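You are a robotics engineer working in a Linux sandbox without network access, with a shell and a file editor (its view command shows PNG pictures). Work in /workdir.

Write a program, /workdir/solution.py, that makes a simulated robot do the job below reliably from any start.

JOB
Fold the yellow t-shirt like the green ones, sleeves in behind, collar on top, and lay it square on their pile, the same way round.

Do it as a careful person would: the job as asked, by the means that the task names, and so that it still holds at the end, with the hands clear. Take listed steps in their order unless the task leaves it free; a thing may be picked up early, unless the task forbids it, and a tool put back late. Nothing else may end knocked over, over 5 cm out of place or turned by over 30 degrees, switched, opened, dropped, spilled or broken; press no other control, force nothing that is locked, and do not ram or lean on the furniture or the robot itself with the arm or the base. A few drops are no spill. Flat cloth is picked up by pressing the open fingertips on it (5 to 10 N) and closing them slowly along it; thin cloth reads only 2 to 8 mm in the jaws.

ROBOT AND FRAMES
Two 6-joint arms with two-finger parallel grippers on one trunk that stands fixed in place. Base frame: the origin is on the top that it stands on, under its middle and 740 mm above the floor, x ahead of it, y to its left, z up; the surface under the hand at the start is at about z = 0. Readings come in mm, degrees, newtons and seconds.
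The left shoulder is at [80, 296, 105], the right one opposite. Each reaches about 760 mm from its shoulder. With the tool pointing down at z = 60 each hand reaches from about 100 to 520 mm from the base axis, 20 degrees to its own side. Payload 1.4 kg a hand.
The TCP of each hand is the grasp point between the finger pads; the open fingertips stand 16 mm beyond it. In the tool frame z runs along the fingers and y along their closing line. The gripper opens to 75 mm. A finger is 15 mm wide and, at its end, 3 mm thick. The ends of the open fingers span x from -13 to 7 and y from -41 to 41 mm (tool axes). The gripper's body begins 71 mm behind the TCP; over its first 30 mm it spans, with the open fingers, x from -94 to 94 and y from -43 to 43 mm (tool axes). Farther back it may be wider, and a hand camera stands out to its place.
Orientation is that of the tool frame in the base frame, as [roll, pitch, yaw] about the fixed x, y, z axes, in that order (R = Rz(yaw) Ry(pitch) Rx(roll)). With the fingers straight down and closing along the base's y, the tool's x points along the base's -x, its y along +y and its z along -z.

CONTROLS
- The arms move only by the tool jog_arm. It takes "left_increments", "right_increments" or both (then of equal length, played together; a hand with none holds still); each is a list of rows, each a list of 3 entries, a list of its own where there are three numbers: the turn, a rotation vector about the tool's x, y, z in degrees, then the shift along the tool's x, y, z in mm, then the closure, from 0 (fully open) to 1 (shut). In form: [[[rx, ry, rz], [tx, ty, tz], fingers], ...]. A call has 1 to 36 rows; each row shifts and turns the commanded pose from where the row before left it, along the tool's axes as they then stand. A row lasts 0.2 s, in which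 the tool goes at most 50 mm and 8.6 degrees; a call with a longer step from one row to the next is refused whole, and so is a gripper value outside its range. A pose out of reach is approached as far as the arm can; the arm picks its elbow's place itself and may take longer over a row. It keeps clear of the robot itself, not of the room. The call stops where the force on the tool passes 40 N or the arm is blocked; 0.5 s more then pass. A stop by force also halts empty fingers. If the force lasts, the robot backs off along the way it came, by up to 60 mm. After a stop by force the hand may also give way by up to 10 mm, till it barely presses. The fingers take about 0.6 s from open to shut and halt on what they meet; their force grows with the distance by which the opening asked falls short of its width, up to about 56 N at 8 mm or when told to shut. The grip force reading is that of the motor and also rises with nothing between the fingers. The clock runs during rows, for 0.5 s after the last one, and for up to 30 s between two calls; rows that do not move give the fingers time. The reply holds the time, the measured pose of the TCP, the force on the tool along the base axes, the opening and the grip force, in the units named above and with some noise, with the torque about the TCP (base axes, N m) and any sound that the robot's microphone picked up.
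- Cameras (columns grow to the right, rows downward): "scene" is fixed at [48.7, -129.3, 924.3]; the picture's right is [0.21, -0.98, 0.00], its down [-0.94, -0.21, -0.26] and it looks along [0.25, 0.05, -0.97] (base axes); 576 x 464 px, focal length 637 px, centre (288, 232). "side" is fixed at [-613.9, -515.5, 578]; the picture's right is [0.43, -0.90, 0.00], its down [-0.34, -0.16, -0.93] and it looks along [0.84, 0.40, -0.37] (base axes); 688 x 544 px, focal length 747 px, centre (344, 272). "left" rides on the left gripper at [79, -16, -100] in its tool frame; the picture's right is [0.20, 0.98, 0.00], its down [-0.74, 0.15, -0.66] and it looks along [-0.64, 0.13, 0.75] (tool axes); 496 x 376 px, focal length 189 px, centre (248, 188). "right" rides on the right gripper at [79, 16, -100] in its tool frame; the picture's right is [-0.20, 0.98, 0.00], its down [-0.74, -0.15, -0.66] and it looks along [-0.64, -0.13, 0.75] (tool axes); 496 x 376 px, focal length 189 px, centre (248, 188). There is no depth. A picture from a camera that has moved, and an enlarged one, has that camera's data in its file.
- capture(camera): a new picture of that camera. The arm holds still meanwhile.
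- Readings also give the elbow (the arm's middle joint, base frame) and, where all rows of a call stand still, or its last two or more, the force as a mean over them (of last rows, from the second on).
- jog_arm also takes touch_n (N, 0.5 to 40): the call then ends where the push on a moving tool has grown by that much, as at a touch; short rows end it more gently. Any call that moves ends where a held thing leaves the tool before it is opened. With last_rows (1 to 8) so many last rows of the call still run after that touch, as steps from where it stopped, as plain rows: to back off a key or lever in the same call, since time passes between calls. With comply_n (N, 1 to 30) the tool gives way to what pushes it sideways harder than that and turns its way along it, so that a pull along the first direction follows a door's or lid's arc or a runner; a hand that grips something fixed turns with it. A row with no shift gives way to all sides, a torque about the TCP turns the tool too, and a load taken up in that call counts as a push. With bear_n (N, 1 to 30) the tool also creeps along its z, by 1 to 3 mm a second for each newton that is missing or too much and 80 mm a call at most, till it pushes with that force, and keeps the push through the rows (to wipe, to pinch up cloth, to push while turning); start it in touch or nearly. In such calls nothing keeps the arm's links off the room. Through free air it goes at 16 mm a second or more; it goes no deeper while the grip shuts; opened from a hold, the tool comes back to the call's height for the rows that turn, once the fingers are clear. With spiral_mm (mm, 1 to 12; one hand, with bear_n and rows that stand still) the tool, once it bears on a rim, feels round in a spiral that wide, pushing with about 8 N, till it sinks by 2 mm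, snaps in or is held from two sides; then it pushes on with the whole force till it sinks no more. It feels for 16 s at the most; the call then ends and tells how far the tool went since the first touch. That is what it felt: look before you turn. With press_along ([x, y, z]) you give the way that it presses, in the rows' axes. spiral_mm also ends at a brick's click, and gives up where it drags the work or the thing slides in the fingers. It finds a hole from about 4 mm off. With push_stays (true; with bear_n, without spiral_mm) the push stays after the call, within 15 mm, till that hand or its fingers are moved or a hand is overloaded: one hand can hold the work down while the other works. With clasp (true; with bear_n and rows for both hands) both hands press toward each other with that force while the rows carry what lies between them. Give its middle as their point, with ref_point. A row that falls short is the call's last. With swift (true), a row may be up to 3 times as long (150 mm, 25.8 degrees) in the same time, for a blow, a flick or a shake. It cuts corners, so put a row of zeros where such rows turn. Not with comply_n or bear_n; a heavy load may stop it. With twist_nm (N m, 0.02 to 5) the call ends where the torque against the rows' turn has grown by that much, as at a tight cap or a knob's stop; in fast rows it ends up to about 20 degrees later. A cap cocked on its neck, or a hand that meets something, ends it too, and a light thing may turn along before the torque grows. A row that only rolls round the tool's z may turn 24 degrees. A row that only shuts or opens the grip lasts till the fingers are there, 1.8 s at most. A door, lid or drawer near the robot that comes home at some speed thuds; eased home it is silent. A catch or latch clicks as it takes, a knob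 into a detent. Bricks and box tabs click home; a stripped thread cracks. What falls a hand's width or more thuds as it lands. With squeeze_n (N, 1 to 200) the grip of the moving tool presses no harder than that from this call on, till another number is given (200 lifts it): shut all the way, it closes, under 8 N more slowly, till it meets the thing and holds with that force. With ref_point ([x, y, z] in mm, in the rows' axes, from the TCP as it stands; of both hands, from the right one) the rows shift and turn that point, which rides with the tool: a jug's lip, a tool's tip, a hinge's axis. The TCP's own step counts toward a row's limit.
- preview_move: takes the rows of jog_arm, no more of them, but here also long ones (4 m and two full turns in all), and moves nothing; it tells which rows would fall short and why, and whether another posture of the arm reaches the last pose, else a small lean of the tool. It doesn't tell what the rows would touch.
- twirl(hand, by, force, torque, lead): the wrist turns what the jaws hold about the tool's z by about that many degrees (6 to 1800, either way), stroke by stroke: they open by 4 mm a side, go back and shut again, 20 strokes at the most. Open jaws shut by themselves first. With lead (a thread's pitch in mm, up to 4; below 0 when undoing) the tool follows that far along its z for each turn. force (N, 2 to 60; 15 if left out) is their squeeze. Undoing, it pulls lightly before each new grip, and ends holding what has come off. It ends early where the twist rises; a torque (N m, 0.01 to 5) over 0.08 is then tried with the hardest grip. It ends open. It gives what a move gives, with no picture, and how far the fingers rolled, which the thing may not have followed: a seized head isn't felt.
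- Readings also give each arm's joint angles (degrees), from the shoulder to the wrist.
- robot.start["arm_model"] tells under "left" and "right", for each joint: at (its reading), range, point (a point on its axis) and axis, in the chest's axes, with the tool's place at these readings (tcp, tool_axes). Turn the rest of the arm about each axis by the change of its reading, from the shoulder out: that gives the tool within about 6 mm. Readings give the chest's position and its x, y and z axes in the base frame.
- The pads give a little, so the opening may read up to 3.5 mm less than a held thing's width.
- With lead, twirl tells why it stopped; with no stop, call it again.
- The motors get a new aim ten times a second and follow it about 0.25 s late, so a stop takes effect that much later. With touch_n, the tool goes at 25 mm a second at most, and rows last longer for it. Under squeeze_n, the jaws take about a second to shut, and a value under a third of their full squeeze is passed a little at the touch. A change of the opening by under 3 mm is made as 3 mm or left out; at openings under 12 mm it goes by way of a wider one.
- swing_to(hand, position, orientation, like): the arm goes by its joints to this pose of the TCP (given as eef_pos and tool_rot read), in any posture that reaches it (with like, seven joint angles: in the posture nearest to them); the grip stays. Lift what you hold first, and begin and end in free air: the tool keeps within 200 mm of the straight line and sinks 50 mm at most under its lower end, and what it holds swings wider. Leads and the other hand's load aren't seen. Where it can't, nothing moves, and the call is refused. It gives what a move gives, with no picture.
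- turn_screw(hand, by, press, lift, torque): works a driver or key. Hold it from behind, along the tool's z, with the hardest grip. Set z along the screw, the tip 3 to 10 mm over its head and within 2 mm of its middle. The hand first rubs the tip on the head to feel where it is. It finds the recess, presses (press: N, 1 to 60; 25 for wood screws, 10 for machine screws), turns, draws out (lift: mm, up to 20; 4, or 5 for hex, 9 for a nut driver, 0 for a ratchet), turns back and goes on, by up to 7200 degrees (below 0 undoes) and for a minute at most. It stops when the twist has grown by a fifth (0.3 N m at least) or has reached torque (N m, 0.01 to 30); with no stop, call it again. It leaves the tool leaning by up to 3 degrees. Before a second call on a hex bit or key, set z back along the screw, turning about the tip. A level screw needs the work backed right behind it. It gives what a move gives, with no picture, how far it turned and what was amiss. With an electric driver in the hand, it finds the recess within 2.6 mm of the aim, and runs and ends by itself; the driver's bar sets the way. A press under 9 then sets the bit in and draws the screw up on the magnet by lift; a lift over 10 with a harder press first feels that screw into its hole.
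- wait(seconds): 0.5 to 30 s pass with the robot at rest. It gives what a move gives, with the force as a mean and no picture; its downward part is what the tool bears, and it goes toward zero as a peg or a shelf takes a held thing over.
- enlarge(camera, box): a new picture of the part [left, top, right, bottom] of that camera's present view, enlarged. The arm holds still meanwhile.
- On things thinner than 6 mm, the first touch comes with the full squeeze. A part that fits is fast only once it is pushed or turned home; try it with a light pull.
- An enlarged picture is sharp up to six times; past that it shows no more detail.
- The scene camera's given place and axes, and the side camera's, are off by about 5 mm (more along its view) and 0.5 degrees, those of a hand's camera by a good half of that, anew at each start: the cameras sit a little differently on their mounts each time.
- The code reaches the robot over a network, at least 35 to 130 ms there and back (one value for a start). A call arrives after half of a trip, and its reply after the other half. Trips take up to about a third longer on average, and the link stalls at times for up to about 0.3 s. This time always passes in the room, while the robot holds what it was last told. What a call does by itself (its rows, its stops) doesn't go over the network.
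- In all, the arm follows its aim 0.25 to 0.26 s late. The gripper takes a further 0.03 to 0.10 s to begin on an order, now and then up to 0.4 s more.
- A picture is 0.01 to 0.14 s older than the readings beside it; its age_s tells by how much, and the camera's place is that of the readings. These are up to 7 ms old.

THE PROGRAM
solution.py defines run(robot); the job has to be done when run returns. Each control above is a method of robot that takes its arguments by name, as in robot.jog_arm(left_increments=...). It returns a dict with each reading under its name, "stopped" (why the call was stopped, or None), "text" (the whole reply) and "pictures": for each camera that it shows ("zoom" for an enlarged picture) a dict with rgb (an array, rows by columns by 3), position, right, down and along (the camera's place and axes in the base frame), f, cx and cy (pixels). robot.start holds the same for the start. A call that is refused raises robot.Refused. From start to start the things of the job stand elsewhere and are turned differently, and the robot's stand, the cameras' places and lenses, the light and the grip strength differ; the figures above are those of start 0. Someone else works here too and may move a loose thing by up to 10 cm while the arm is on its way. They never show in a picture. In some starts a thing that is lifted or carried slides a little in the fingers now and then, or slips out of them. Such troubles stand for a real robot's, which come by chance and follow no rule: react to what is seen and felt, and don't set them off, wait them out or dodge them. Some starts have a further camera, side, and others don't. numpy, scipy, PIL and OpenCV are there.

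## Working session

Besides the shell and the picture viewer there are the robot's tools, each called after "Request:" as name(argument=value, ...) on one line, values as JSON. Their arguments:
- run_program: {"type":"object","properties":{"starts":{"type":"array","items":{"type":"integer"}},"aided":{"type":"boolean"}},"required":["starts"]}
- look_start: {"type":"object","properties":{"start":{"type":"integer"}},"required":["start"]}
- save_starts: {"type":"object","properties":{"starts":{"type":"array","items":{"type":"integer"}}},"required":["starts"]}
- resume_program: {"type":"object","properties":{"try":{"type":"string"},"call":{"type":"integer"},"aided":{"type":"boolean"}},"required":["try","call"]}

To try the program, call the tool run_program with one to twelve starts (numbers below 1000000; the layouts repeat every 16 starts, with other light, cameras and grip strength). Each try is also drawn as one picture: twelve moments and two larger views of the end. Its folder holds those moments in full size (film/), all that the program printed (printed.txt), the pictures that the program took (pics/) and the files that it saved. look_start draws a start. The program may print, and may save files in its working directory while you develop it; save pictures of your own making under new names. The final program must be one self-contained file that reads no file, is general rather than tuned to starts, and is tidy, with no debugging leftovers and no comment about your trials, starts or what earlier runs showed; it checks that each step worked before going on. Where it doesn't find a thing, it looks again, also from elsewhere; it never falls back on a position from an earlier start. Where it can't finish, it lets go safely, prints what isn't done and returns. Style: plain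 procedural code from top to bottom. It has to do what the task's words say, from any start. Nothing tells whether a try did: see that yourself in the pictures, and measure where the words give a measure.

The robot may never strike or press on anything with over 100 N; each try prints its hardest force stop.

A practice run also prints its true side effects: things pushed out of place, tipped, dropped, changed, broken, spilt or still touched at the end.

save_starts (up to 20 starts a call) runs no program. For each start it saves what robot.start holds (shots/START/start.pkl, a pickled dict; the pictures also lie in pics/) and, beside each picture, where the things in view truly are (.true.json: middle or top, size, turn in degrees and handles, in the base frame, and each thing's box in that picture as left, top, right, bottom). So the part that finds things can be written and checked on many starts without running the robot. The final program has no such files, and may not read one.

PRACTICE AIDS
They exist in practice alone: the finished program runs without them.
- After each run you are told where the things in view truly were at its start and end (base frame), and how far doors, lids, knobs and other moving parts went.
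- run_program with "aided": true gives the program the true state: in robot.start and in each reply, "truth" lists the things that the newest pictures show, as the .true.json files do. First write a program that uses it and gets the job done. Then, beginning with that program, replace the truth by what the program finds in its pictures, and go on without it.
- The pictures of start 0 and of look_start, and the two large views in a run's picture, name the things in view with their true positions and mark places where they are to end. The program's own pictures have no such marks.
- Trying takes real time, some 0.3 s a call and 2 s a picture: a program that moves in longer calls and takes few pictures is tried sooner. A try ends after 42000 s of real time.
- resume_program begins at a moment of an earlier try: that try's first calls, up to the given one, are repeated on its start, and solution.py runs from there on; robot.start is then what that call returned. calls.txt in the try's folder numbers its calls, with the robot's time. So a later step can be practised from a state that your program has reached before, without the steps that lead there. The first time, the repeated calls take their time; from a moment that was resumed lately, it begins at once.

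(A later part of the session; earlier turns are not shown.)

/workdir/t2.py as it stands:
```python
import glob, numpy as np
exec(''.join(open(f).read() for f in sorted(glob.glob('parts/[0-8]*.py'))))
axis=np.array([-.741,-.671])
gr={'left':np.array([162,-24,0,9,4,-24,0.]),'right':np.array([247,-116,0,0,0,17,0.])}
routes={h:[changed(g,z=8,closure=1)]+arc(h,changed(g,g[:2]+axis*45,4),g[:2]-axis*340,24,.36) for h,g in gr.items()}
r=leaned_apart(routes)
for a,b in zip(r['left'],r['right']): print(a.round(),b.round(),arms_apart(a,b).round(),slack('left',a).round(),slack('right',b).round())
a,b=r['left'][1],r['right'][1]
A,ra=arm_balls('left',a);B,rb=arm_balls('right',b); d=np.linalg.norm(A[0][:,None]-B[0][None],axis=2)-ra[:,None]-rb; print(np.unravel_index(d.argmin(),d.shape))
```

View /workdir/v/a.png

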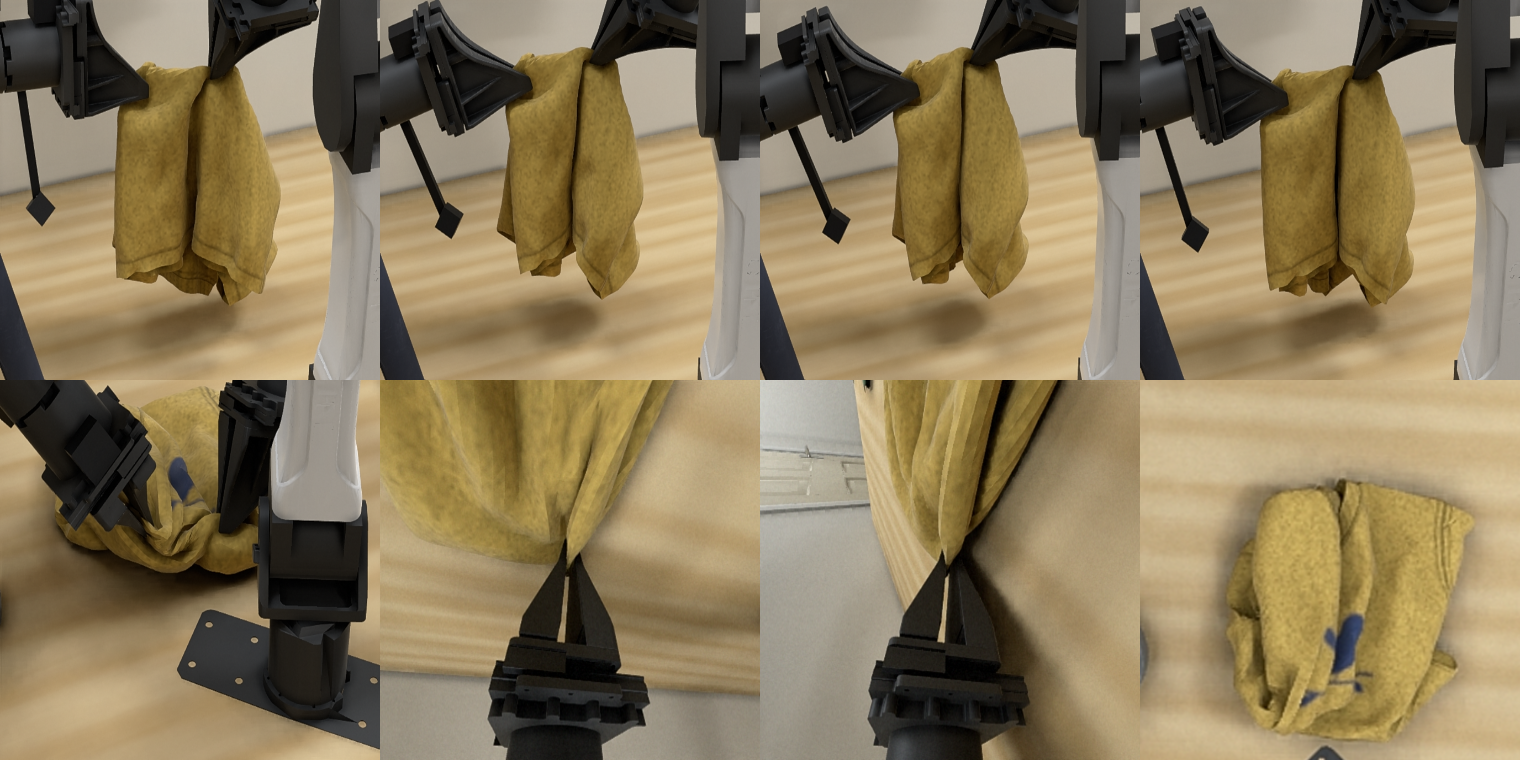

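```bash
cd /workdir; ls runs | cut -c1-3 | uniq -c | tr '\n' ' '; echo; grep -il "collar" exp*.py s?.py t2.py 2>/dev/null; grep -n "^def " exp.py exp_016.py exp_side.py | grep -i "collar\|should\|fold\|run" ; for d in runs/01[0-7]_*; do echo $d $(ls $d/pics | wc -l) $(ls $d | tr '\n' ' '); done | head -40
```

```text
      1 002       1 003       4 004       2 005      12 006      12 007       3 008       2 009      12 010       1 011       1 012       1 013       1 014       1 015      12 016      12 017      12 018      12 019       1 020       1 021       1 022       1 023       1 024       1 025       1 026 
exp.py:15:def side_fold(robot,shirt,body,s,half=101.0):
exp.py:39:def half_fold(robot,shirt,body,length=228):
exp.py:126:def run(robot):
exp_016.py:15:def side_fold(robot,shirt,body,s,half=101.0):
exp_016.py:39:def half_fold(robot,shirt,body,length=228):
exp_016.py:126:def run(robot):
exp_side.py:1:def side_fold(robot,shirt,body,s,across,half=92.0,inset=15.0,roll=0):
exp_side.py:23:def half_fold(robot,shirt,body,length=222):
exp_side.py:43:def run(robot):
runs/010_start0 12 calls.txt film film.png log.txt pics printed.txt solution.py
runs/010_start1 22 calls.txt film film.png log.txt pics printed.txt solution.py
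runs/010_start10 22 calls.txt film film.png log.txt pics printed.txt solution.py
runs/010_start11 16 calls.txt film film.png log.txt pics printed.txt solution.py
runs/010_start2 16 calls.txt film film.png log.txt pics printed.txt solution.py
runs/010_start3 22 calls.txt film film.png log.txt pics printed.txt solution.py
runs/010_start4 16 calls.txt film film.png log.txt pics printed.txt solution.py
runs/010_start5 16 calls.txt film film.png log.txt pics printed.txt solution.py
runs/010_start6 16 calls.txt film film.png log.txt pics printed.txt solution.py
runs/010_start7 16 calls.txt film film.png log.txt pics printed.txt solution.py
runs/010_start8 22 calls.txt film film.png log.txt pics printed.txt solution.py
runs/010_start9 22 calls.txt film film.png log.txt pics printed.txt solution.py
runs/011_start9 20 calls.txt film film.png log.txt pics printed.txt solution.py
runs/012_start9 26 calls.txt film film.png log.txt pics printed.txt solution.py
runs/013_start9 10 calls.txt film film.png log.txt pics printed.txt solution.py
runs/014_start9 14 calls.txt film film.png log.txt pics printed.txt solution.py
runs/015_start9 14 calls.txt film film.png log.txt pics printed.txt solution.py
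runs/016_start0 60 calls.txt film film.png log.txt pics printed.txt solution.py
runs/016_start1 62 calls.txt film film.png log.txt pics printed.txt solution.py
runs/016_start10 62 calls.txt film film.png log.txt pics printed.txt solution.py
runs/016_start11 46 calls.txt film film.png log.txt pics printed.txt solution.py
runs/016_start2 58 calls.txt film film.png log.txt pics printed.txt solution.py
runs/016_start3 60 calls.txt film film.png log.txt pics printed.txt solution.py
runs/016_start4 32 calls.txt film film.png log.txt pics printed.txt solution.py
runs/016_start5 60 calls.txt film film.png log.txt pics printed.txt solution.py
runs/016_start6 44 calls.txt film film.png log.txt pics printed.txt solution.py
runs/016_start7 60 calls.txt film film.png log.txt pics printed.txt solution.py
runs/016_start8 18 calls.txt film film.png log.txt pics printed.txt solution.py
runs/016_start9 30 calls.txt film film.png log.txt pics printed.txt solution.py
runs/017_start0 52 calls.txt film film.png log.txt pics printed.txt solution.py
runs/017_start1 60 calls.txt film film.png log.txt pics printed.txt solution.py
runs/017_start10 80 calls.txt film film.png log.txt pics printed.txt solution.py
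runs/017_start11 66 calls.txt film film.png log.txt pics printed.txt solution.py
runs/017_start2 72 calls.txt film film.png log.txt pics printed.txt solution.py
runs/017_start3 74 calls.txt film film.png log.txt pics printed.txt solution.py
runs/017_start4 38 calls.txt film film.png log.txt pics printed.txt solution.py
runs/017_start5 58 calls.txt film film.png log.txt pics printed.txt solution.py
runs/017_start6 56 calls.txt film film.png log.txt pics printed.txt solution.py
runs/017_start7 68 calls.txt film film.png log.txt pics printed.txt solution.py
runs/017_start8 88 calls.txt film film.png log.txt pics printed.txt solution.py
```

```bash
cd /workdir && ls && wc -l parts/*.py && cat parts/00*.py parts/05_dev.py parts/10_arm.py
```

```text
L.py
b.sh
bv.py
ed.py
exp.py
exp_016.py
exp_side.py
fv.py
hv.py
kin.py
mock.py
motion.py
packs.py
parts
parts_017
parts_018
parts_019
parts_old
pics
pv.py
runs
rv.py
s1.py
s2.py
s3.py
shots
solution.py
start0
sv.py
sv2.py
t.py
t2.py
tp.py
util.py
v
x_hang.py
x_res.py
   40 parts/05_dev.py
  258 parts/10_arm.py
  237 parts/20_hands.py
  175 parts/30_sight.py
   92 parts/40_pile.py
  197 parts/50_spread.py
  142 parts/60_fold.py
  215 parts/70_stack.py
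   51 parts/80_job.py
 1407 total
CAP = 200.0
import numpy as np; np.set_printoptions(suppress=True, linewidth=250)
def log(*a):
    with open("log.txt", "a") as f:
        print(*a, file=f)


def check_paths(paths):
    if last["time"] > CAP and not room.get("capped"):
        room["capped"] = True
        raise Unfinished("time cap")
    for h, p in paths.items():
        s = slack(h, p)
        if s.min() < -2.5: log("REACH", h, s.min().round(1), p[s.argmin()].round())
    both = [paths.get(h, aim[h][None]) for h in SIDE]
    n = max(len(b) for b in both)
    g = arms_apart(*[b[np.minimum(np.arange(n), len(b) - 1)] for b in both])
    if g.min() < 22: log("ARMS", g.min().round(), g.argmin(), n, [b[min(g.argmin(), len(b) - 1), :6].round().astype(int).tolist() for b in both])


def show(tag="", hands=("left", "right")):
    log(tag, last["time"], *[f"{h[0]} {measured(h)[:6].round().astype(int).tolist()} e{(measured(h)-aim[h])[:3].round().astype(int).tolist()} gap {last[h+'_finger_gap']}".replace(", ", ",") for h in hands])


def told(r):
    for t in r.get("truth", []):
        if "yellow" in t["name"]:
            log("   truth", str([t["own_corners"], t["neck"], t["lies_open"], t["top_z"], t["corners"]]).replace(".0,", ",").replace(".0]", "]").replace(" ", ""))
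        elif "green" in t["name"] and t["centre"][2] > 20 and room.get("green") != t["centre"]:
            room["green"] = t["centre"]; log("   green", t["centre"], t["yaw"])


def boxed(b):
    log("BOX", last["time"], b["middle"].round(), round(heading(b["axis"])), b["size"].round(), round(b["fill"], 2), round(b["out"]))


def peek(robot):
    pass


import cv2
import numpy as np
from scipy import interpolate, ndimage, optimize, spatial
from scipy.spatial.transform import Rotation as Rot

# ---------------------------------------------------------------- the arms
# A hand's pose is [x, y, z, tilt, lean, spin, closure]: the fingertips stand at x, y, z; the fingers
# tilt from straight down away from the arm's base, lean sideways, and spin about themselves.

SIDE = {"left": 1.0, "right": -1.0}
OTHER = {"left": "right", "right": "left"}
DOWN = np.diag([-1.0, 1.0, -1.0])
UPPER_ARM, FOREARM, FOREARM_BEND = 264.0, 252.2, 13.76
WRIST, HAND, HAND_OFFSET = 74.0, 165.7, 44.5
FINGERTIPS = np.array([-3.0, 0.0, 16.0])
JOINT_LOW = np.array([-135.0, -83.0, 7.0, -84.0, 8.0, -113.0])
JOINT_HIGH = np.array([135.0, 113.0, 169.0, 84.0, 172.0, 113.0])
MAST = np.array([[0.0, 0.0, 0.0], [0.0, 0.0, 70.0], [-200.0, 0.0, 750.0]])
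UP = np.array([0.0, 0.0, 1.0])

room = {"wall": (np.array([0.70, 0.714, 0.0]), 541.0)}
aim = {}
last = {}


class Unfinished(Exception):
    """The job cannot go on; the message tells why."""


def unit(v):
    return np.asarray(v, float) / max(np.linalg.norm(v), 1e-9)


def heading(v):
    return np.degrees(np.arctan2(v[1], v[0]))


def toward(degrees):
    return np.array([np.cos(np.radians(degrees)), np.sin(np.radians(degrees))])


def left_of(v):
    return np.array([-v[1], v[0]])


def wrap(degrees):
    return (degrees + 180.0) % 360.0 - 180.0


def foot(hand):
    return np.array([60.0, 300.0 * SIDE[hand], 0.0])


def reach(hand, p):
    return np.linalg.norm(p[:2] - foot(hand)[:2])


def facing(hand, p):
    p = np.asarray(p, float)
    return np.degrees(np.arctan2(p[..., 1] - foot(hand)[1], p[..., 0] - foot(hand)[0]))


def axes_of(hand, poses):
    """Tool axes (n, 3, 3) of poses (n, 7)."""
    poses = np.atleast_2d(poses)
    wrist = Rot.from_euler("YXZ", poses[:, 3:6] * [-1, 1, -1], degrees=True)
    return (Rot.from_euler("z", facing(hand, poses)[:, None], degrees=True) * wrist).as_matrix() @ DOWN


def pose_of(hand, p, axes, closure):
    """The pose with the fingertips at p and these tool axes; or one pose for each of many axes."""
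    turned = Rot.from_euler("z", -facing(hand, p), degrees=True) * Rot.from_matrix(axes @ DOWN)
    poses = np.zeros(np.shape(axes)[:-2] + (7,))
    poses[..., :3], poses[..., 3:6], poses[..., 6] = p, turned.as_euler("YXZ", degrees=True) * [-1, 1, -1], closure
    return poses


def posture(hand, poses):
    """Joint angles and the places of the arm's parts for poses (n, 7)."""
    poses = np.atleast_2d(poses)
    R = axes_of(hand, poses)
    p = poses[:, :3] - R @ FINGERTIPS
    x, z = R[:, :, 0], R[:, :, 2]
    root = foot(hand) + 105.0 * UP
    w = p - HAND_OFFSET * x - HAND * z - root
    yaw = np.arctan2(w[:, 1], w[:, 0])
    out = np.stack([np.cos(yaw), np.sin(yaw), 0 * yaw], 1)
    pitch = np.arctan2((z * out).sum(1), z[:, 2]) % (2 * np.pi)
    r = (w * out).sum(1) - 20.0 - WRIST * np.sin(pitch)
    h = w[:, 2] - WRIST * np.cos(pitch)
    cosine = (r * r + h * h - UPPER_ARM ** 2 - FOREARM ** 2) / (2 * UPPER_ARM * FOREARM)
    bend = np.arccos(np.clip(cosine, -1, 1))
    shoulder = np.arctan2(r, h) - np.arctan2(FOREARM * np.sin(bend), UPPER_ARM + FOREARM * np.cos(bend))
    elbow = bend + np.radians(FOREARM_BEND)
    x0 = np.cos(pitch)[:, None] * out - np.sin(pitch)[:, None] * UP
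    roll = np.arctan2((x * np.cross(z, x0)).sum(1), (x * x0).sum(1))
    swing = np.arccos(np.clip((z * np.cross(UP, out)).sum(1), -1, 1))
    angles = np.degrees(np.stack([yaw, shoulder, elbow, pitch - shoulder - elbow, swing, roll], 1))
    parts = {
        "shoulder": root + 20.0 * out,
        "elbow": root + (20.0 + UPPER_ARM * np.sin(shoulder))[:, None] * out + UPPER_ARM * np.cos(shoulder)[:, None] * UP,
        "wrist": root + (20.0 + r)[:, None] * out + h[:, None] * UP,
        "cuff": root + w,
        "body": p + R @ np.array([-44.0, 0.0, -90.0]),
        "camera": p + R @ np.array([79.0, -16.0 * SIDE[hand], -100.0]),
        "motor": root + w - 50.0 * x0,
        "tip": poses[:, :3],
    }
    return angles, 200.0 * (np.interp(poses[:, 2], [60.0, 160.0], [0.80, 0.95]) - cosine), parts


def segment_distance(p, a, b):
    d = b - a
    s = np.clip(((p - a) * d).sum(-1) / (d * d).sum(-1), 0, 1)
    return np.linalg.norm(p - a - s[..., None] * d, axis=-1)


def slack(hand, poses):
    """How far poses stay inside the joints' ranges and clear of robot and room; below 0 they don't."""
    angles, stretch, parts = posture(hand, poses)
    normal, wall = room["wall"]
    gaps = [segment_distance(parts["camera"], parts["shoulder"], parts["elbow"]) - 62.0,
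            np.linalg.norm(parts["camera"] - parts["shoulder"], axis=1) - 85.0,
            parts["camera"][:, 2] - 32.0, parts["body"][:, 2] - 48.0]
    for name, radius in (("tip", 22.0), ("camera", 28.0), ("body", 62.0), ("cuff", 50.0), ("motor", 45.0), ("wrist", 55.0)):
        at = parts[name]
        gaps += [wall - 10.0 - radius - at @ normal,
                 segment_distance(at, foot(hand), foot(hand) + 105.0 * UP) - 45.0 - radius,
                 segment_distance(at, MAST[0], MAST[1]) - 55.0 - radius,
                 segment_distance(at, MAST[1], MAST[2]) - 28.0 - radius]
    in_range = np.minimum(angles - JOINT_LOW, JOINT_HIGH - angles).min(1)
    return np.minimum(np.minimum(in_range, stretch), np.min(gaps, axis=0) / 2.0)


def arm_balls(hand, poses):
    """The arm as a chain of balls: middles (n, m, 3) and radii (m)."""
    parts = posture(hand, poses)[2]
    balls = [(parts["camera"], 26.0), (parts["body"], 60.0), (parts["cuff"], 48.0), (parts["motor"], 42.0), (parts["tip"], 14.0),
             (0.5 * (parts["tip"] + parts["body"]), 38.0)]
    for a, b in (("shoulder", "elbow"), ("elbow", "wrist")):
        balls += [(parts[a] + s * (parts[b] - parts[a]) + 20.0 * UP, 48.0) for s in (0.25, 0.5, 0.75, 1.0)]
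    return np.stack([b[0] for b in balls], 1), np.array([b[1] for b in balls])


def arms_apart(left, right):
    """The gap between the two arms for paired poses."""
    a, ra = arm_balls("left", left)
    b, rb = arm_balls("right", right)
    return (np.linalg.norm(a[:, :, None] - b[:, None], axis=3) - ra[:, None] - rb).min((1, 2))


def within_reach(hand, poses):
    """The poses, each with its tilt changed as little as the arm needs."""
    poses = np.array(np.atleast_2d(poses), float)
    changes = np.array(sorted(np.arange(-60.0, 121.0, 3.0), key=abs))
    tried = np.repeat(poses[:, None], len(changes), 1)
    tried[:, :, 3] += changes
    room_left = slack(hand, tried.reshape(-1, 7)).reshape(len(poses), -1)
    return tried[np.arange(len(poses)), np.argmax(np.minimum(room_left, 0.0), axis=1)]


def plan_paths(routes, speed):
    """One pose a row for each hand, through its waypoints; the hands pass their waypoints together."""
    count = max(len(r) for r in routes.values())
    points = {h: np.array([aim[h]] + [r[min(i, len(r) - 1)] for i in range(count)], float)
              for h, r in routes.items()}
    spans = np.max([np.abs(np.diff(w, axis=0) * [1, 1, 1, 3, 3, 3, 60]).max(1) for w in points.values()], axis=0)
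    marks = np.concatenate([[0.0]] + [i + np.linspace(0, 1, int(s / 12.0) + 2)[1:] for i, s in enumerate(spans)])
    fine, cost = {}, np.full(len(marks) - 1, 1e-4)
    for hand, w in points.items():
        path = within_reach(hand, np.stack([np.interp(marks, np.arange(count + 1), c) for c in w.T], 1))
        path[1:-1, 3] = ndimage.uniform_filter1d(path[:, 3], 3, mode="nearest")[1:-1]
        path[0] = w[0]
        R = Rot.from_matrix(axes_of(hand, path))
        turn = np.degrees((R[:-1].inv() * R[1:]).magnitude())
        shift = np.linalg.norm(np.diff(path[:, :3] - R.apply(FINGERTIPS), axis=0), axis=1)
        cost = np.max([cost, shift / (0.2 * speed), turn / (8.0 if speed <= 245 else 16.0), np.abs(np.diff(path[:, 6])) / 0.34], axis=0)
        fine[hand] = path
    clock = np.concatenate([[0.0], np.cumsum(cost)])
    ticks = np.linspace(0, clock[-1], int(np.ceil(clock[-1] - 1e-6)) + 1)[1:]
    return {h: np.stack([np.interp(ticks, clock, c) for c in path.T], 1) for h, path in fine.items()}


def measured(hand):
    axes = Rot.from_euler("xyz", last[hand + "_tool_rot"], degrees=True).as_matrix()
    gap = last[hand + "_finger_gap"]
    closure = 1.0 if gap < 12.0 else opening(gap)
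    return pose_of(hand, np.array(last[hand + "_eef_pos"], float) + axes @ FINGERTIPS, axes, closure)


def anchor(robot, hand):
    """Makes the commanded pose known again: the hand is sent to where it stands."""
    aim[hand] = measured(hand)
    try:
        last.update(robot.swing_to(hand=hand, position=last[hand + "_eef_pos"], orientation=last[hand + "_tool_rot"]))
    except robot.Refused as e:
        log("ANCHOR", e)  # DEV
        pass


def rows_of(hand, path):
    """The rows that take a hand from where it is aimed through a path's poses."""
    poses = np.vstack([aim[hand], path])
    R = Rot.from_matrix(axes_of(hand, poses))
    turns = (R[:-1].inv() * R[1:]).as_rotvec(degrees=True)
    shifts = R[:-1].inv().apply(np.diff(poses[:, :3] - R.apply(FINGERTIPS), axis=0))
    return [[t.tolist(), s.tolist(), float(np.clip(c, 0, 1))] for t, s, c in zip(turns, shifts, poses[1:, 6])]


def can_follow(robot, routes):
    """Whether the robot says that the hands would get through these routes."""
    paths = plan_paths(routes, 240.0)
    rows = {h + "_increments": rows_of(h, p[np.unique(np.linspace(0, len(p) - 1, 30).astype(int))]) for h, p in paths.items()}
    try:
        reply = robot.preview_move(**rows)
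    except robot.Refused as e:
        log("PREVIEW REFUSED", e)  # DEV
        return True
    log("  preview", [(k, str(v)[:100]) for k, v in reply.items() if "fall short" in k])  # DEV
    return not any("would fall short" in key for key in reply)


def play(robot, paths):
    """Sends the hands along paths of one pose a row. False if the robot stopped short."""
    count = max(len(p) for p in paths.values())
    paths = {h: np.asarray(p)[np.minimum(np.arange(count), len(p) - 1)] for h, p in paths.items()}
    for first in range(0, count, 36):
        rows = {hand + "_increments": rows_of(hand, path[first:first + 36]) for hand, path in paths.items()}
        swift = any(np.linalg.norm(turn) > 8.55 or np.linalg.norm(shift) > 49.5 for some in rows.values() for turn, shift, _ in some)
        reply = robot.jog_arm(**rows, **({"swift": True} if swift else {}))
        last.update(reply)
        for hand, path in paths.items():
            aim[hand] = np.array(path[first:first + 36][-1])
        if reply["stopped"] or any("out of reach" in key for key in reply):
            log("STOP", reply["stopped"], [str(v)[:90] for k, v in reply.items() if "out of reach" in k], [(measured(h)[:3].round().tolist(), last[h + "_force"]) for h in paths])  # DEV
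            for hand in paths:
                anchor(robot, hand)
            return False
    return True


def move(robot, routes, speed=240.0, rest=0):
    paths = plan_paths(routes, speed)
    check_paths(paths)  # DEV
    return play(robot, {h: np.vstack([p] + [p[-1:]] * rest) for h, p in paths.items()})


def changed(pose, xy=None, z=None, tilt=None, lean=None, spin=None, closure=None):
    """A copy of a pose with some of its values replaced."""
    pose = np.array(pose, float)
    for where, value in ((slice(0, 2), xy), (2, z), (3, tilt), (4, lean), (5, spin), (6, closure)):
        if value is not None:
            pose[where] = value
    return pose


def opening(mm):
    return 1.0 - mm / 75.0cat: 'parts/00*.py': No such file or directory
```

```bash
cd /workdir && cat parts/20_hands.py parts/30_sight.py
```

```text
# ---------------------------------------------------------------- handling cloth

ELBOW_ROOM = 36.0


def parked(hand):
    """A pose that leaves the table free for the scene camera."""
    return np.array([*{"left": (60.0, 480.0), "right": (130.0, -510.0)}[hand], 110.0, 0.0, 0.0, 0.0, opening(40)])


def ready(hand):
    """The pose by way of which a hand leaves its parking place and returns to it."""
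    return changed(parked(hand), xy=foot(hand)[:2] + [190.0, -20.0 * SIDE[hand]], z=130.0)


def grip_choices(hand, xy, closing, leeway, z):
    """Poses that pinch at a point along a heading, as (cost, pose), best first."""
    ways = np.array([(closing + half + turn, tilt, lean, abs(turn), abs(lean))
                     for half in (0.0, 180.0) for turn in np.arange(-leeway, leeway + 1.0, 15.0)
                     for tilt in np.arange(-60.0, 61.0, 5.0) for lean in (0.0, -10.0, 10.0, -20.0, 20.0)])
    axes = Rot.from_euler("ZYX", np.stack([ways[:, 0] - 90.0, -ways[:, 1], ways[:, 2]], 1), degrees=True).as_matrix() @ DOWN
    poses = pose_of(hand, np.array([xy[0], xy[1], z]), axes, 0.0)
    out = 10.0 * unit(xy - foot(hand)[:2])
    fits = np.min([slack(hand, poses + [*step, 0, 0, 0, 0]) for step in ((0, 0, 0), (*out, 30), (*-out, 30))], axis=0) >= 0
    radial = np.abs(np.sin(np.radians(poses[:, 5]))) * max(reach(hand, xy) - 380.0, 0.0)
    cost = np.abs(ways[:, 1]) + 4.0 * ways[:, 4] + 0.35 * ways[:, 3] + 0.04 * np.abs(poses[:, 5]) + 0.4 * radial
    return [(cost[i], poses[i]) for i in np.argsort(cost) if fits[i]]


def holds(hand):
    return 0.8 < last[hand + "_finger_gap"] < 25.0 and aim[hand][6] > 0.99


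def route_to(hand, pose, clear):
    """Waypoints through free air to a pose."""
    route = [changed(aim[hand], z=max(aim[hand][2], clear))]
    if SIDE[hand] * (aim[hand][1] - foot(hand)[1]) > 60.0 and aim[hand][0] < 200.0:
        route.append(changed(ready(hand), spin=0.4 * pose[5], closure=pose[6]))
    return route + [changed(pose, z=max(pose[2], clear)), pose]


def give_of(hand, xy):
    """How far beyond the fingertips the soft arm has to be sent to press with about 7 N."""
    return 13.0 + 0.04 * max(reach(hand, xy) - 240.0, 0.0)


def droop_of(hand, xy):
    """How much lower than they read the fingertips of a far stretched arm may stand."""
    return 0.12 * max(reach(hand, xy) - 430.0, 0.0)


def closing_line(hand, pose, way):
    """The level direction in which the fingers close, the one of its two senses that lies nearer to way."""
    line = unit(axes_of(hand, pose)[0, :2, 1])
    return line if line @ way > 0 else -line


def pinch(robot, grips, inward, wanted=None, gap=36.0, clear=75.0, press=True):
    """Presses the open fingertips on the cloth and closes them. grips: hand -> pose; inward: hand -> way into the cloth.

    With wanted (hand -> depth) a hand takes an edge: its camera sets one finger about so far inside that edge,
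    and the hand moves as it closes, so that this finger stands still.
    Returns the holds: for each hand its pose and how far inside the edge it has closed."""
    lines = {h: closing_line(h, g, inward[h]) for h, g in grips.items()}
    slides = {h: (0.5 * gap if wanted else 8.0) * line for h, line in lines.items()}
    starts = {h: changed(g, g[:2] - slides[h], closure=opening(gap)) for h, g in grips.items()}
    hovers = {h: changed(s, z=s[2] + 20.0 + droop_of(h, s)) for h, s in starts.items()}
    routes = {h: route_to(h, hover, starts[h][2] + clear) for h, hover in hovers.items()}
    longest = max(len(r) for r in routes.values())
    if not move(robot, {h: r[:1] * (longest - len(r)) + r for h, r in routes.items()}, speed=300.0):
        return {}
    show("  hover", grips)  # DEV
    lows = {h: changed(s, s[:2] - 0.5 * np.clip(measured(h)[:2] - s[:2], -12.0, 12.0),
                       s[2] + (7.0 - 0.8 * give_of(h, s) + 0.5 * droop_of(h, s) if press else 0.0)) for h, s in starts.items()}
    play(robot, {h: np.array([0.5 * (hovers[h] + low), low, low]) for h, low in lows.items()})
    wanted, astray = wanted or dict.fromkeys(grips, 0.0), list(grips) if wanted else []
    depths = dict(wanted)
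    for moves_left in (2, 1, 0):
        paths = {}
        for hand in astray:
            inside = edge_under(robot.capture(camera=hand)["pictures"][hand], measured(hand)[:3], lines[hand])
            depths[hand] = wanted[hand] if inside is None else inside + 0.5 * gap
            log("  edge", hand, inside, measured(hand)[:3].round())  # DEV
            if abs(wanted[hand] - depths[hand]) > 7.0 and moves_left:
                top = max(hovers[hand][2], measured(hand)[2] + 16.0)
                lifted = changed(lows[hand], z=top)
                lows[hand] = changed(lows[hand], lows[hand][:2] + np.clip(wanted[hand] - depths[hand], -25.0, 25.0) * lines[hand])
                over = changed(lows[hand], z=top)
                paths[hand] = np.array([lifted, lifted, over, 0.5 * (over + lows[hand]), lows[hand], lows[hand]])
        astray = list(paths)
        if paths:
            play(robot, paths)
    held, paths = {}, {}
    for hand, grip in grips.items():
        at, slide = measured(hand), slides[hand]
        held[hand] = changed(grip, at[:2] + slide, at[2], closure=1.0), wanted[hand] + np.clip(depths[hand] - wanted[hand], -10.0, 10.0)
        deeper = max(aim[hand][2] - at[2] + give_of(hand, at), 3.0) if press else 0.0
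        pressed = changed(aim[hand], aim[hand][:2] - 0.7 * deeper * unit(at[:2] - foot(hand)[:2]), aim[hand][2] - deeper)
        paths[hand] = pressed, changed(pressed, pressed[:2] + slide, pressed[2] - 2.0, closure=1.0)
    for _ in range(3):
        pressed = {h: changed(p[0], closure=aim[h][6]) for h, p in paths.items()}
        if play(robot, {h: np.vstack([0.5 * (aim[h] + pressed[h]), np.linspace(pressed[h], p[1], 6), p[1]]) for h, p in paths.items()}):
            break
    show("  pinch", grips)  # DEV
    return held


def take_hold(robot, grips, inward, depths=None, gap=36.0, least=0.0):
    """Pinches, and again farther in with a hand that stays empty or holds less than least. Returns the holds, or None."""
    if grips is None:
        log("NO GRIP")  # DEV
        return None
    held = pinch(robot, grips, inward, depths, gap)
    again = {h: changed(g, g[:2] + 8.0 * inward[h]) for h, g in grips.items() if not holds(h) or last[h + "_finger_gap"] < least}
    if again:
        move(robot, {h: [changed(aim[h], closure=opening(30.0)), changed(aim[h], z=grips[h][2] + 50.0, closure=opening(30.0))] for h in again})
        held.update(pinch(robot, again, inward, depths and {h: depths[h] + 8.0 for h in again}, gap + 8.0, 50.0))
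    if all(holds(hand) for hand in grips):
        return held
    let_go(robot)
    return None


def carry(robot, routes, speed, rest=0):
    """Moves hands that hold cloth. If one loses it or is stopped, both set it down and the answer is False."""
    if move(robot, routes, speed, rest) and all(holds(hand) for hand in routes):
        return True
    let_go(robot)
    return False


def held_at(hand, xy, z):
    """The pose of a hand that holds cloth at a point, as upright as it can."""
    return changed(aim[hand], xy, z, tilt=min(aim[hand][3], 20.0), lean=0.0)


def is_parked(hand):
    return np.linalg.norm(aim[hand][:3] - parked(hand)[:3]) < 1.0


def park(robot, leads):
    """Sends hands to their parking places by way of leads (hand -> waypoints); one by one if they are stopped."""
    routes = {h: lead + [ready(h), parked(h)] for h, lead in leads.items() if not is_parked(h)}
    if not routes or move(robot, routes, speed=300.0):
        return
    for hand in 2 * list(routes):
        clear = changed(aim[hand], aim[hand][:2] + 0.25 * (ready(hand)[:2] - aim[hand][:2]), max(aim[hand][2], 100.0) + 20.0)
        if is_parked(hand) or move(robot, {hand: [clear, ready(hand), parked(hand)]}):
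            continue
        axes = axes_of(hand, ready(hand))[0]
        try:
            last.update(robot.swing_to(hand=hand, position=(ready(hand)[:3] - axes @ FINGERTIPS).tolist(),
                                       orientation=Rot.from_matrix(axes).as_euler("xyz", degrees=True).tolist()))
            aim[hand] = changed(ready(hand), closure=aim[hand][6])
        except robot.Refused:
            continue


def let_go(robot, away=None, gap=24.0, hands=tuple(SIDE), stay=False):
    """Lowers what the hands hold, opens them, strokes the cloth out along away (hand -> step) and parks them."""
    shut = [hand for hand in hands if aim[hand][6] > 0.9]
    high = [hand for hand in shut if holds(hand) and aim[hand][2] > 90.0]
    if high:
        move(robot, {h: [changed(aim[h], z=70.0)] for h in high})
    if shut:
        play(robot, {h: np.array([changed(aim[h], z=aim[h][2] + k, closure=opening(gap)) for k in (0.6, 1.2, 1.8)]) for h in shut})
    leads = {h: 2 * [changed(aim[h], z=max(aim[h][2], 110.0))] for h in hands}
    for hand in shut:
        off = aim[hand][:2] + (away[hand] if away else 0.0)
        leads[hand] = [changed(aim[hand], off, aim[hand][2] + (25.0 if aim[hand][3] < 60.0 else 6.0), closure=opening(gap)),
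                       changed(aim[hand], off + 30.0 * unit(ready(hand)[:2] - off), aim[hand][2] + 80.0, closure=opening(gap))]
    if stay:
        move(robot, leads, speed=300.0)
    else:
        park(robot, leads)


def carried(hand, grip, xy, z, upright=1.0, turn=0.0):
    """The pose of a hand that has carried its hold elsewhere, turned it, and come so much of the way upright."""
    spin = grip[5] + wrap(facing(hand, xy) - facing(hand, grip)) - turn
    return changed(grip, xy, z, (1.0 - upright) * grip[3], (1.0 - upright) * grip[4], spin, 1.0)


def grips_for(wishes, z=0.0, cameras=(0.0, 0.0)):
    """The best poses to pinch with, or None. wishes: hand -> (point, closing heading, leeway, point to go on to)."""
    choices = {}
    for hand, (xy, closing, leeway, to) in wishes.items():
        found = grip_choices(hand, np.asarray(xy, float), closing, leeway, z)
        found = [choice for choice in found[:400] if axes_of(hand, choice[1])[0, :2, 0] @ cameras >= 0.0][:200]
        if found and to is not None:
            ends = within_reach(hand, [carried(hand, grip, to, z + 20.0) for _, grip in found])
            found = [choice for choice, room_left in zip(found, slack(hand, ends)) if room_left >= 0]
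        if not found:
            return None
        choices[hand] = found[:100]
    if len(choices) == 1:
        return {hand: found[0][1] for hand, found in choices.items()}
    pairs = sorted(((a + b, left, right) for a, left in choices["left"] for b, right in choices["right"]), key=lambda p: p[0])
    clear = arms_apart(np.array([p[1] for p in pairs]), np.array([p[2] for p in pairs])) >= ELBOW_ROOM
    return dict(zip(SIDE, pairs[np.argmax(clear)][1:])) if clear.any() else None


def leaned_apart(routes, gap=ELBOW_ROOM):
    """Routes of both hands, with the hands leaned and spun as little as it takes to keep the arms a gap apart."""
    leans, spins = np.array([(lean, spin) for lean in np.arange(0.0, 41.0, 5.0) for spin in (0.0, -15.0, 15.0)]).T
    i, j = np.indices((len(leans), len(leans))).reshape(2, -1)
    cost = leans[i] ** 2 + leans[j] ** 2 + 2.0 * (spins[i] ** 2 + spins[j] ** 2)
    result = {hand: [] for hand in SIDE}
    for poses in zip(routes["left"], routes["right"]):
        hinge = np.array([*left_of(unit(poses[0][:2] - poses[1][:2])), 0.0])
        tried = []
        for hand, pose in zip(SIDE, poses):
            turns = Rot.from_rotvec(np.outer(leans, SIDE[hand] * hinge), degrees=True) * Rot.from_rotvec(np.outer(spins, UP), degrees=True)
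            tried.append(within_reach(hand, pose_of(hand, pose[:3], turns.as_matrix() @ axes_of(hand, pose)[0], pose[6])))
        fits = np.minimum(slack("left", tried[0]), 0.0)[i] + np.minimum(slack("right", tried[1]), 0.0)[j]
        best = np.argmax(300.0 * (np.minimum(arms_apart(tried[0][i], tried[1][j]), gap) + 3.0 * fits) - cost)
        result["left"].append(tried[0][i[best]])
        result["right"].append(tried[1][j[best]])
    return result


def tipped(hand, pose, way, degrees):
    """The pose with the hand's body leaned toward a level direction."""
    turn = Rot.from_rotvec(degrees * np.array([*left_of(unit(way)), 0.0]), degrees=True)
    return pose_of(hand, pose[:3], turn.as_matrix() @ axes_of(hand, pose)[0], pose[6])


def arc(hand, hold, step, end, rise, tip):
    """Waypoints that carry a held edge over by a step; the hand ends higher by end and leaned that way by tip."""
    lift = 0.5 * give_of(hand, hold)
    route = [changed(hold, z=hold[2] + lift)]
    for s in np.linspace(0.0, 1.0, 7)[1:]:
        z = hold[2] + lift + (end - lift) * s + rise * np.linalg.norm(step) * np.sin(np.pi * s)
        route.append(tipped(hand, carried(hand, hold, hold[:2] + (0.5 - 0.5 * np.cos(np.pi * s)) * step, z, s), step, tip * s))
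    return route


# ---------------------------------------------------------------- seeing
# Pictures are redrawn as seen from straight above, on one grid over the table.

CELL = 2.0
GRID = np.stack(np.meshgrid(np.arange(-160.0, 800.0, CELL), np.arange(-760.0, 620.0, CELL), indexing="ij"), -1)


def project(picture, points):
    """Pixel (column, row) and depth of points (..., 3)."""
    d = np.asarray(points, float) - picture["position"]
    depth = d @ np.asarray(picture["along"], float)
    scale = picture["f"] / np.maximum(depth, 1.0)
    return np.stack([picture["cx"] + scale * (d @ np.asarray(picture["right"], float)),
                     picture["cy"] + scale * (d @ np.asarray(picture["down"], float))], -1), depth


def sample(picture, xy, z):
    """The picture's colours at places (rows, columns, 2) of a level plane, and which of them it shows."""
    pixels, depth = project(picture, np.concatenate([xy, np.full(xy.shape[:2] + (1,), float(z))], -1))
    rgb = np.asarray(picture["rgb"], np.float32)
    shown = (depth > 20.0) & (pixels > 1.0).all(-1) & (pixels < np.array(rgb.shape[1::-1]) - 1.0).all(-1)
    pixels = np.clip(pixels - 0.5, -5.0, 5000.0).astype(np.float32)
    return cv2.remap(cv2.GaussianBlur(rgb, (0, 0), 0.8), pixels[..., 0], pixels[..., 1], cv2.INTER_LINEAR), shown


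def tints(colours):
    """How yellow and how green colours are, whatever their brightness."""
    r, g, b = np.moveaxis(np.log(colours + 4.0), -1, 0)
    return (g - b) - 0.6 * (r - g), g - r


def largest_patch(mask, least=1.0):
    """The largest patch of a mask, with those that have at least this share of its size."""
    labels, count = ndimage.label(ndimage.binary_opening(mask, iterations=1))
    if not count:
        return np.zeros_like(mask)
    sizes = np.bincount(labels.ravel())[1:]
    return ndimage.binary_fill_holes(np.isin(labels, 1 + np.flatnonzero(sizes >= least * sizes.max())))


def yellow_mask(colours, shown, least):
    """Where the yellow cloth is, told from the bare table round it."""
    yellow, green = tints(colours)
    lit = shown & (colours.max(-1) > 0.3 * np.percentile(colours.max(-1)[shown], 80))
    warm = lit & (green < -0.03)
    if warm.sum() < 200:
        return np.zeros_like(shown)
    table, cloth = np.percentile(yellow[warm], [20.0, 99.0])
    if cloth - table < 0.2:
        return np.zeros_like(shown)
    for _ in range(3):
        mask = largest_patch(shown & (green < 0.0) & (colours.max(-1) > 25.0) & (yellow > 0.5 * (table + cloth)), least)
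        rim = ndimage.binary_dilation(mask, iterations=12) & ~ndimage.binary_dilation(mask, iterations=3) & warm
        if mask.sum() < 50 or rim.sum() < 50:
            break
        table, cloth = np.median(yellow[rim]), np.median(yellow[mask])
    return mask


def outline_of(mask):
    contour = max(cv2.findContours(mask.astype(np.uint8), cv2.RETR_EXTERNAL, cv2.CHAIN_APPROX_NONE)[0], key=len)[:, 0]
    return GRID[contour[:, 1], contour[:, 0]]


def on_table(xy):
    normal, wall = room["wall"]
    return (xy @ normal[:2] < wall - 3.0) & (xy @ normal[:2] > -240.0)


def shirt_in(picture, z=4.0, least=1.0):
    """The places that the yellow shirt and its print cover, its outline, and where the bare table shows; or None."""
    colours, shown = sample(picture, GRID, z)
    shown &= on_table(GRID)
    mask = yellow_mask(colours, shown, least) if shown.any() else shown
    if mask.sum() * CELL ** 2 < 4000.0:
        return None
    printed = ndimage.binary_opening(mask & (colours[..., 2] > colours[..., 0] + 3.0))
    warmth, light = np.log((colours[..., 0] + 4.0) / (colours[..., 2] + 4.0)), colours.max(-1)
    bare = shown & ~mask & (warmth > np.median(warmth[shown & ~mask]) - 0.16) & (light > 0.42 * np.median(light[shown]))
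    return {"points": GRID[mask], "outline": outline_of(mask), "area": mask.sum() * CELL ** 2, "print": GRID[printed], "bare": bare}


def edges_along(points, origin, axis, stations):
    """The cloth's right and left edges (offsets to the left of an axis) at stations along that axis."""
    along, across = (points - origin) @ axis, (points - origin) @ left_of(axis)
    slices = [across[np.abs(along - v) <= 2.5] for v in stations]
    return np.array([(s.min(), s.max()) if len(s) else (np.nan, np.nan) for s in slices])


def reach_past(shirt, places, out):
    """How far the cloth reaches past places, along out; nan where something hides its edge."""
    past = np.array([edges_along(shirt["points"], place, -left_of(out), [0.0])[0, 1] for place in places])
    cells = np.nan_to_num((places + np.outer(past + 9.0, out) - GRID[0, 0]) / CELL).astype(int)
    return np.where(shirt["bare"][cells[:, 0], cells[:, 1]], past, np.nan)


def body_frame(shirt, axis):
    """The middle of the hem, the direction to the collar, the width and the length of a shirt that lies flat."""
    points = shirt["points"]
    hem = points.mean(0)
    for _ in range(3):
        hem = hem + axis * np.percentile((points - hem) @ axis, 1.0)
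        stations = np.arange(35.0, 230.0, 8.0)
        edges = edges_along(points, hem, axis, stations)
        seen = np.isfinite(edges[:, 0])
        slope, offset = np.polyfit(stations[seen], edges[seen].mean(1), 1)
        hem, axis = hem + offset * left_of(axis), unit(axis + slope * left_of(axis))
    ends = edges_along(points, hem, -left_of(axis), np.arange(-60.0, 61.0, 10.0))
    start = np.nanmedian(ends[:, 0])
    return {"hem": hem + start * axis, "axis": axis, "width": np.nanmedian(edges[:, 1] - edges[:, 0]) + CELL,
            "length": np.nanpercentile(ends[:, 1], 75) - start + CELL}


def box_of(shirt, axis):
    """The rectangle that a folded shirt fills, with how fully it does and how far anything sticks out of it."""
    origin = shirt["points"].mean(0)
    best = None
    for turn in np.arange(-24.0, 25.0, 1.0):
        way = toward(heading(axis) + turn)
        frame = np.array([way, left_of(way)])
        local = (shirt["points"] - origin) @ frame.T
        low, high = np.percentile(local, [1.5, 98.5], axis=0)
        size = (high - low) / 0.97
        if best is None or size.prod() < best["size"].prod():
            best = {"middle": origin + 0.5 * (low + high) @ frame, "axis": way, "size": size, "fill": shirt["area"] / size.prod(),
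                    "out": (np.abs(local - 0.5 * (low + high)) - 0.5 * size).max()}
    return best


def edge_under(picture, tips, inward):
    """How far inside the cloth's edge the point between the fingertips stands, along inward; None if no edge shows."""
    steps = np.arange(-62.0, 62.5, 1.0)
    near = left_of(inward) * np.sign(left_of(inward) @ (np.asarray(picture["position"], float)[:2] - tips[:2]))
    colours, _ = sample(picture, tips[:2] + steps[None, :, None] * inward + np.arange(6.0, 15.0, 2.0)[:, None, None] * near, tips[2] + 2.0)
    yellow = np.median(tints(colours)[0], axis=0)
    yellow = np.clip(yellow, *np.percentile(yellow, [20.0, 80.0]))
    rise = np.convolve(yellow, np.repeat([1.0, -1.0], 12) / 12.0, "valid")
    return -(steps[np.argmax(rise)] + 11.5) if rise.max() > 0.1 else None


def plate_seen(picture, hand):
    """Where the inner end of an arm's base plate seems to be, and where it is; None if it is out of view."""
    x, y = np.meshgrid(np.arange(-25.0, 145.5, 0.5), np.arange(145.0, 265.5, 0.5), indexing="ij")
    plate = (np.abs(x - foot(hand)[0]) < 35.0) & (y > 200.0)
    colours, shown = sample(picture, np.stack([x, SIDE[hand] * y], -1)[50:-50, 50:-50], 2.0)
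    if shown.mean() < 0.3:
        return None
    dark, bright = np.percentile(colours.sum(-1)[shown], [3.0, 80.0])
    vote = shown * np.clip(4.0 * (0.5 * (dark + bright) - colours.sum(-1)) / (bright - dark + 1.0), -1.0, 1.0)
    fit = cv2.matchTemplate(2.0 * plate.astype(np.float32) - 1.0, vote.astype(np.float32), cv2.TM_CCORR) / np.abs(vote).sum()
    if fit.max() < 0.8:
        return None
    shift = 25.0 - 0.5 * np.array(np.unravel_index(np.argmax(fit), fit.shape))
    place = np.array([foot(hand)[0], 200.0 * SIDE[hand], 2.0])
    return place + [shift[0], SIDE[hand] * shift[1], 0.0], place


def remounted(picture, error):
    """The picture with its camera shifted (mm) and turned (degrees) by error."""
    turn = Rot.from_rotvec(error[3:], degrees=True)
    axes = {k: turn.apply(np.array(picture[k], float)) for k in ("right", "down", "along")}
    return {**picture, **axes, "position": np.asarray(picture["position"], float) + error[:3]}


def scene_error(picture):
    """How the scene camera sits on its mount, judged by the robot's own base plates."""
    marks = [mark for mark in (plate_seen(picture, hand) for hand in SIDE) if mark]

    def misfit(error):
        pixels = [project(remounted(picture, error), true)[0] - project(picture, seen)[0] for seen, true in marks]
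        return np.concatenate(pixels + [error / [5.0, 5.0, 8.0, 0.5, 0.5, 0.5]])

    return optimize.least_squares(misfit, np.zeros(6)).x
```

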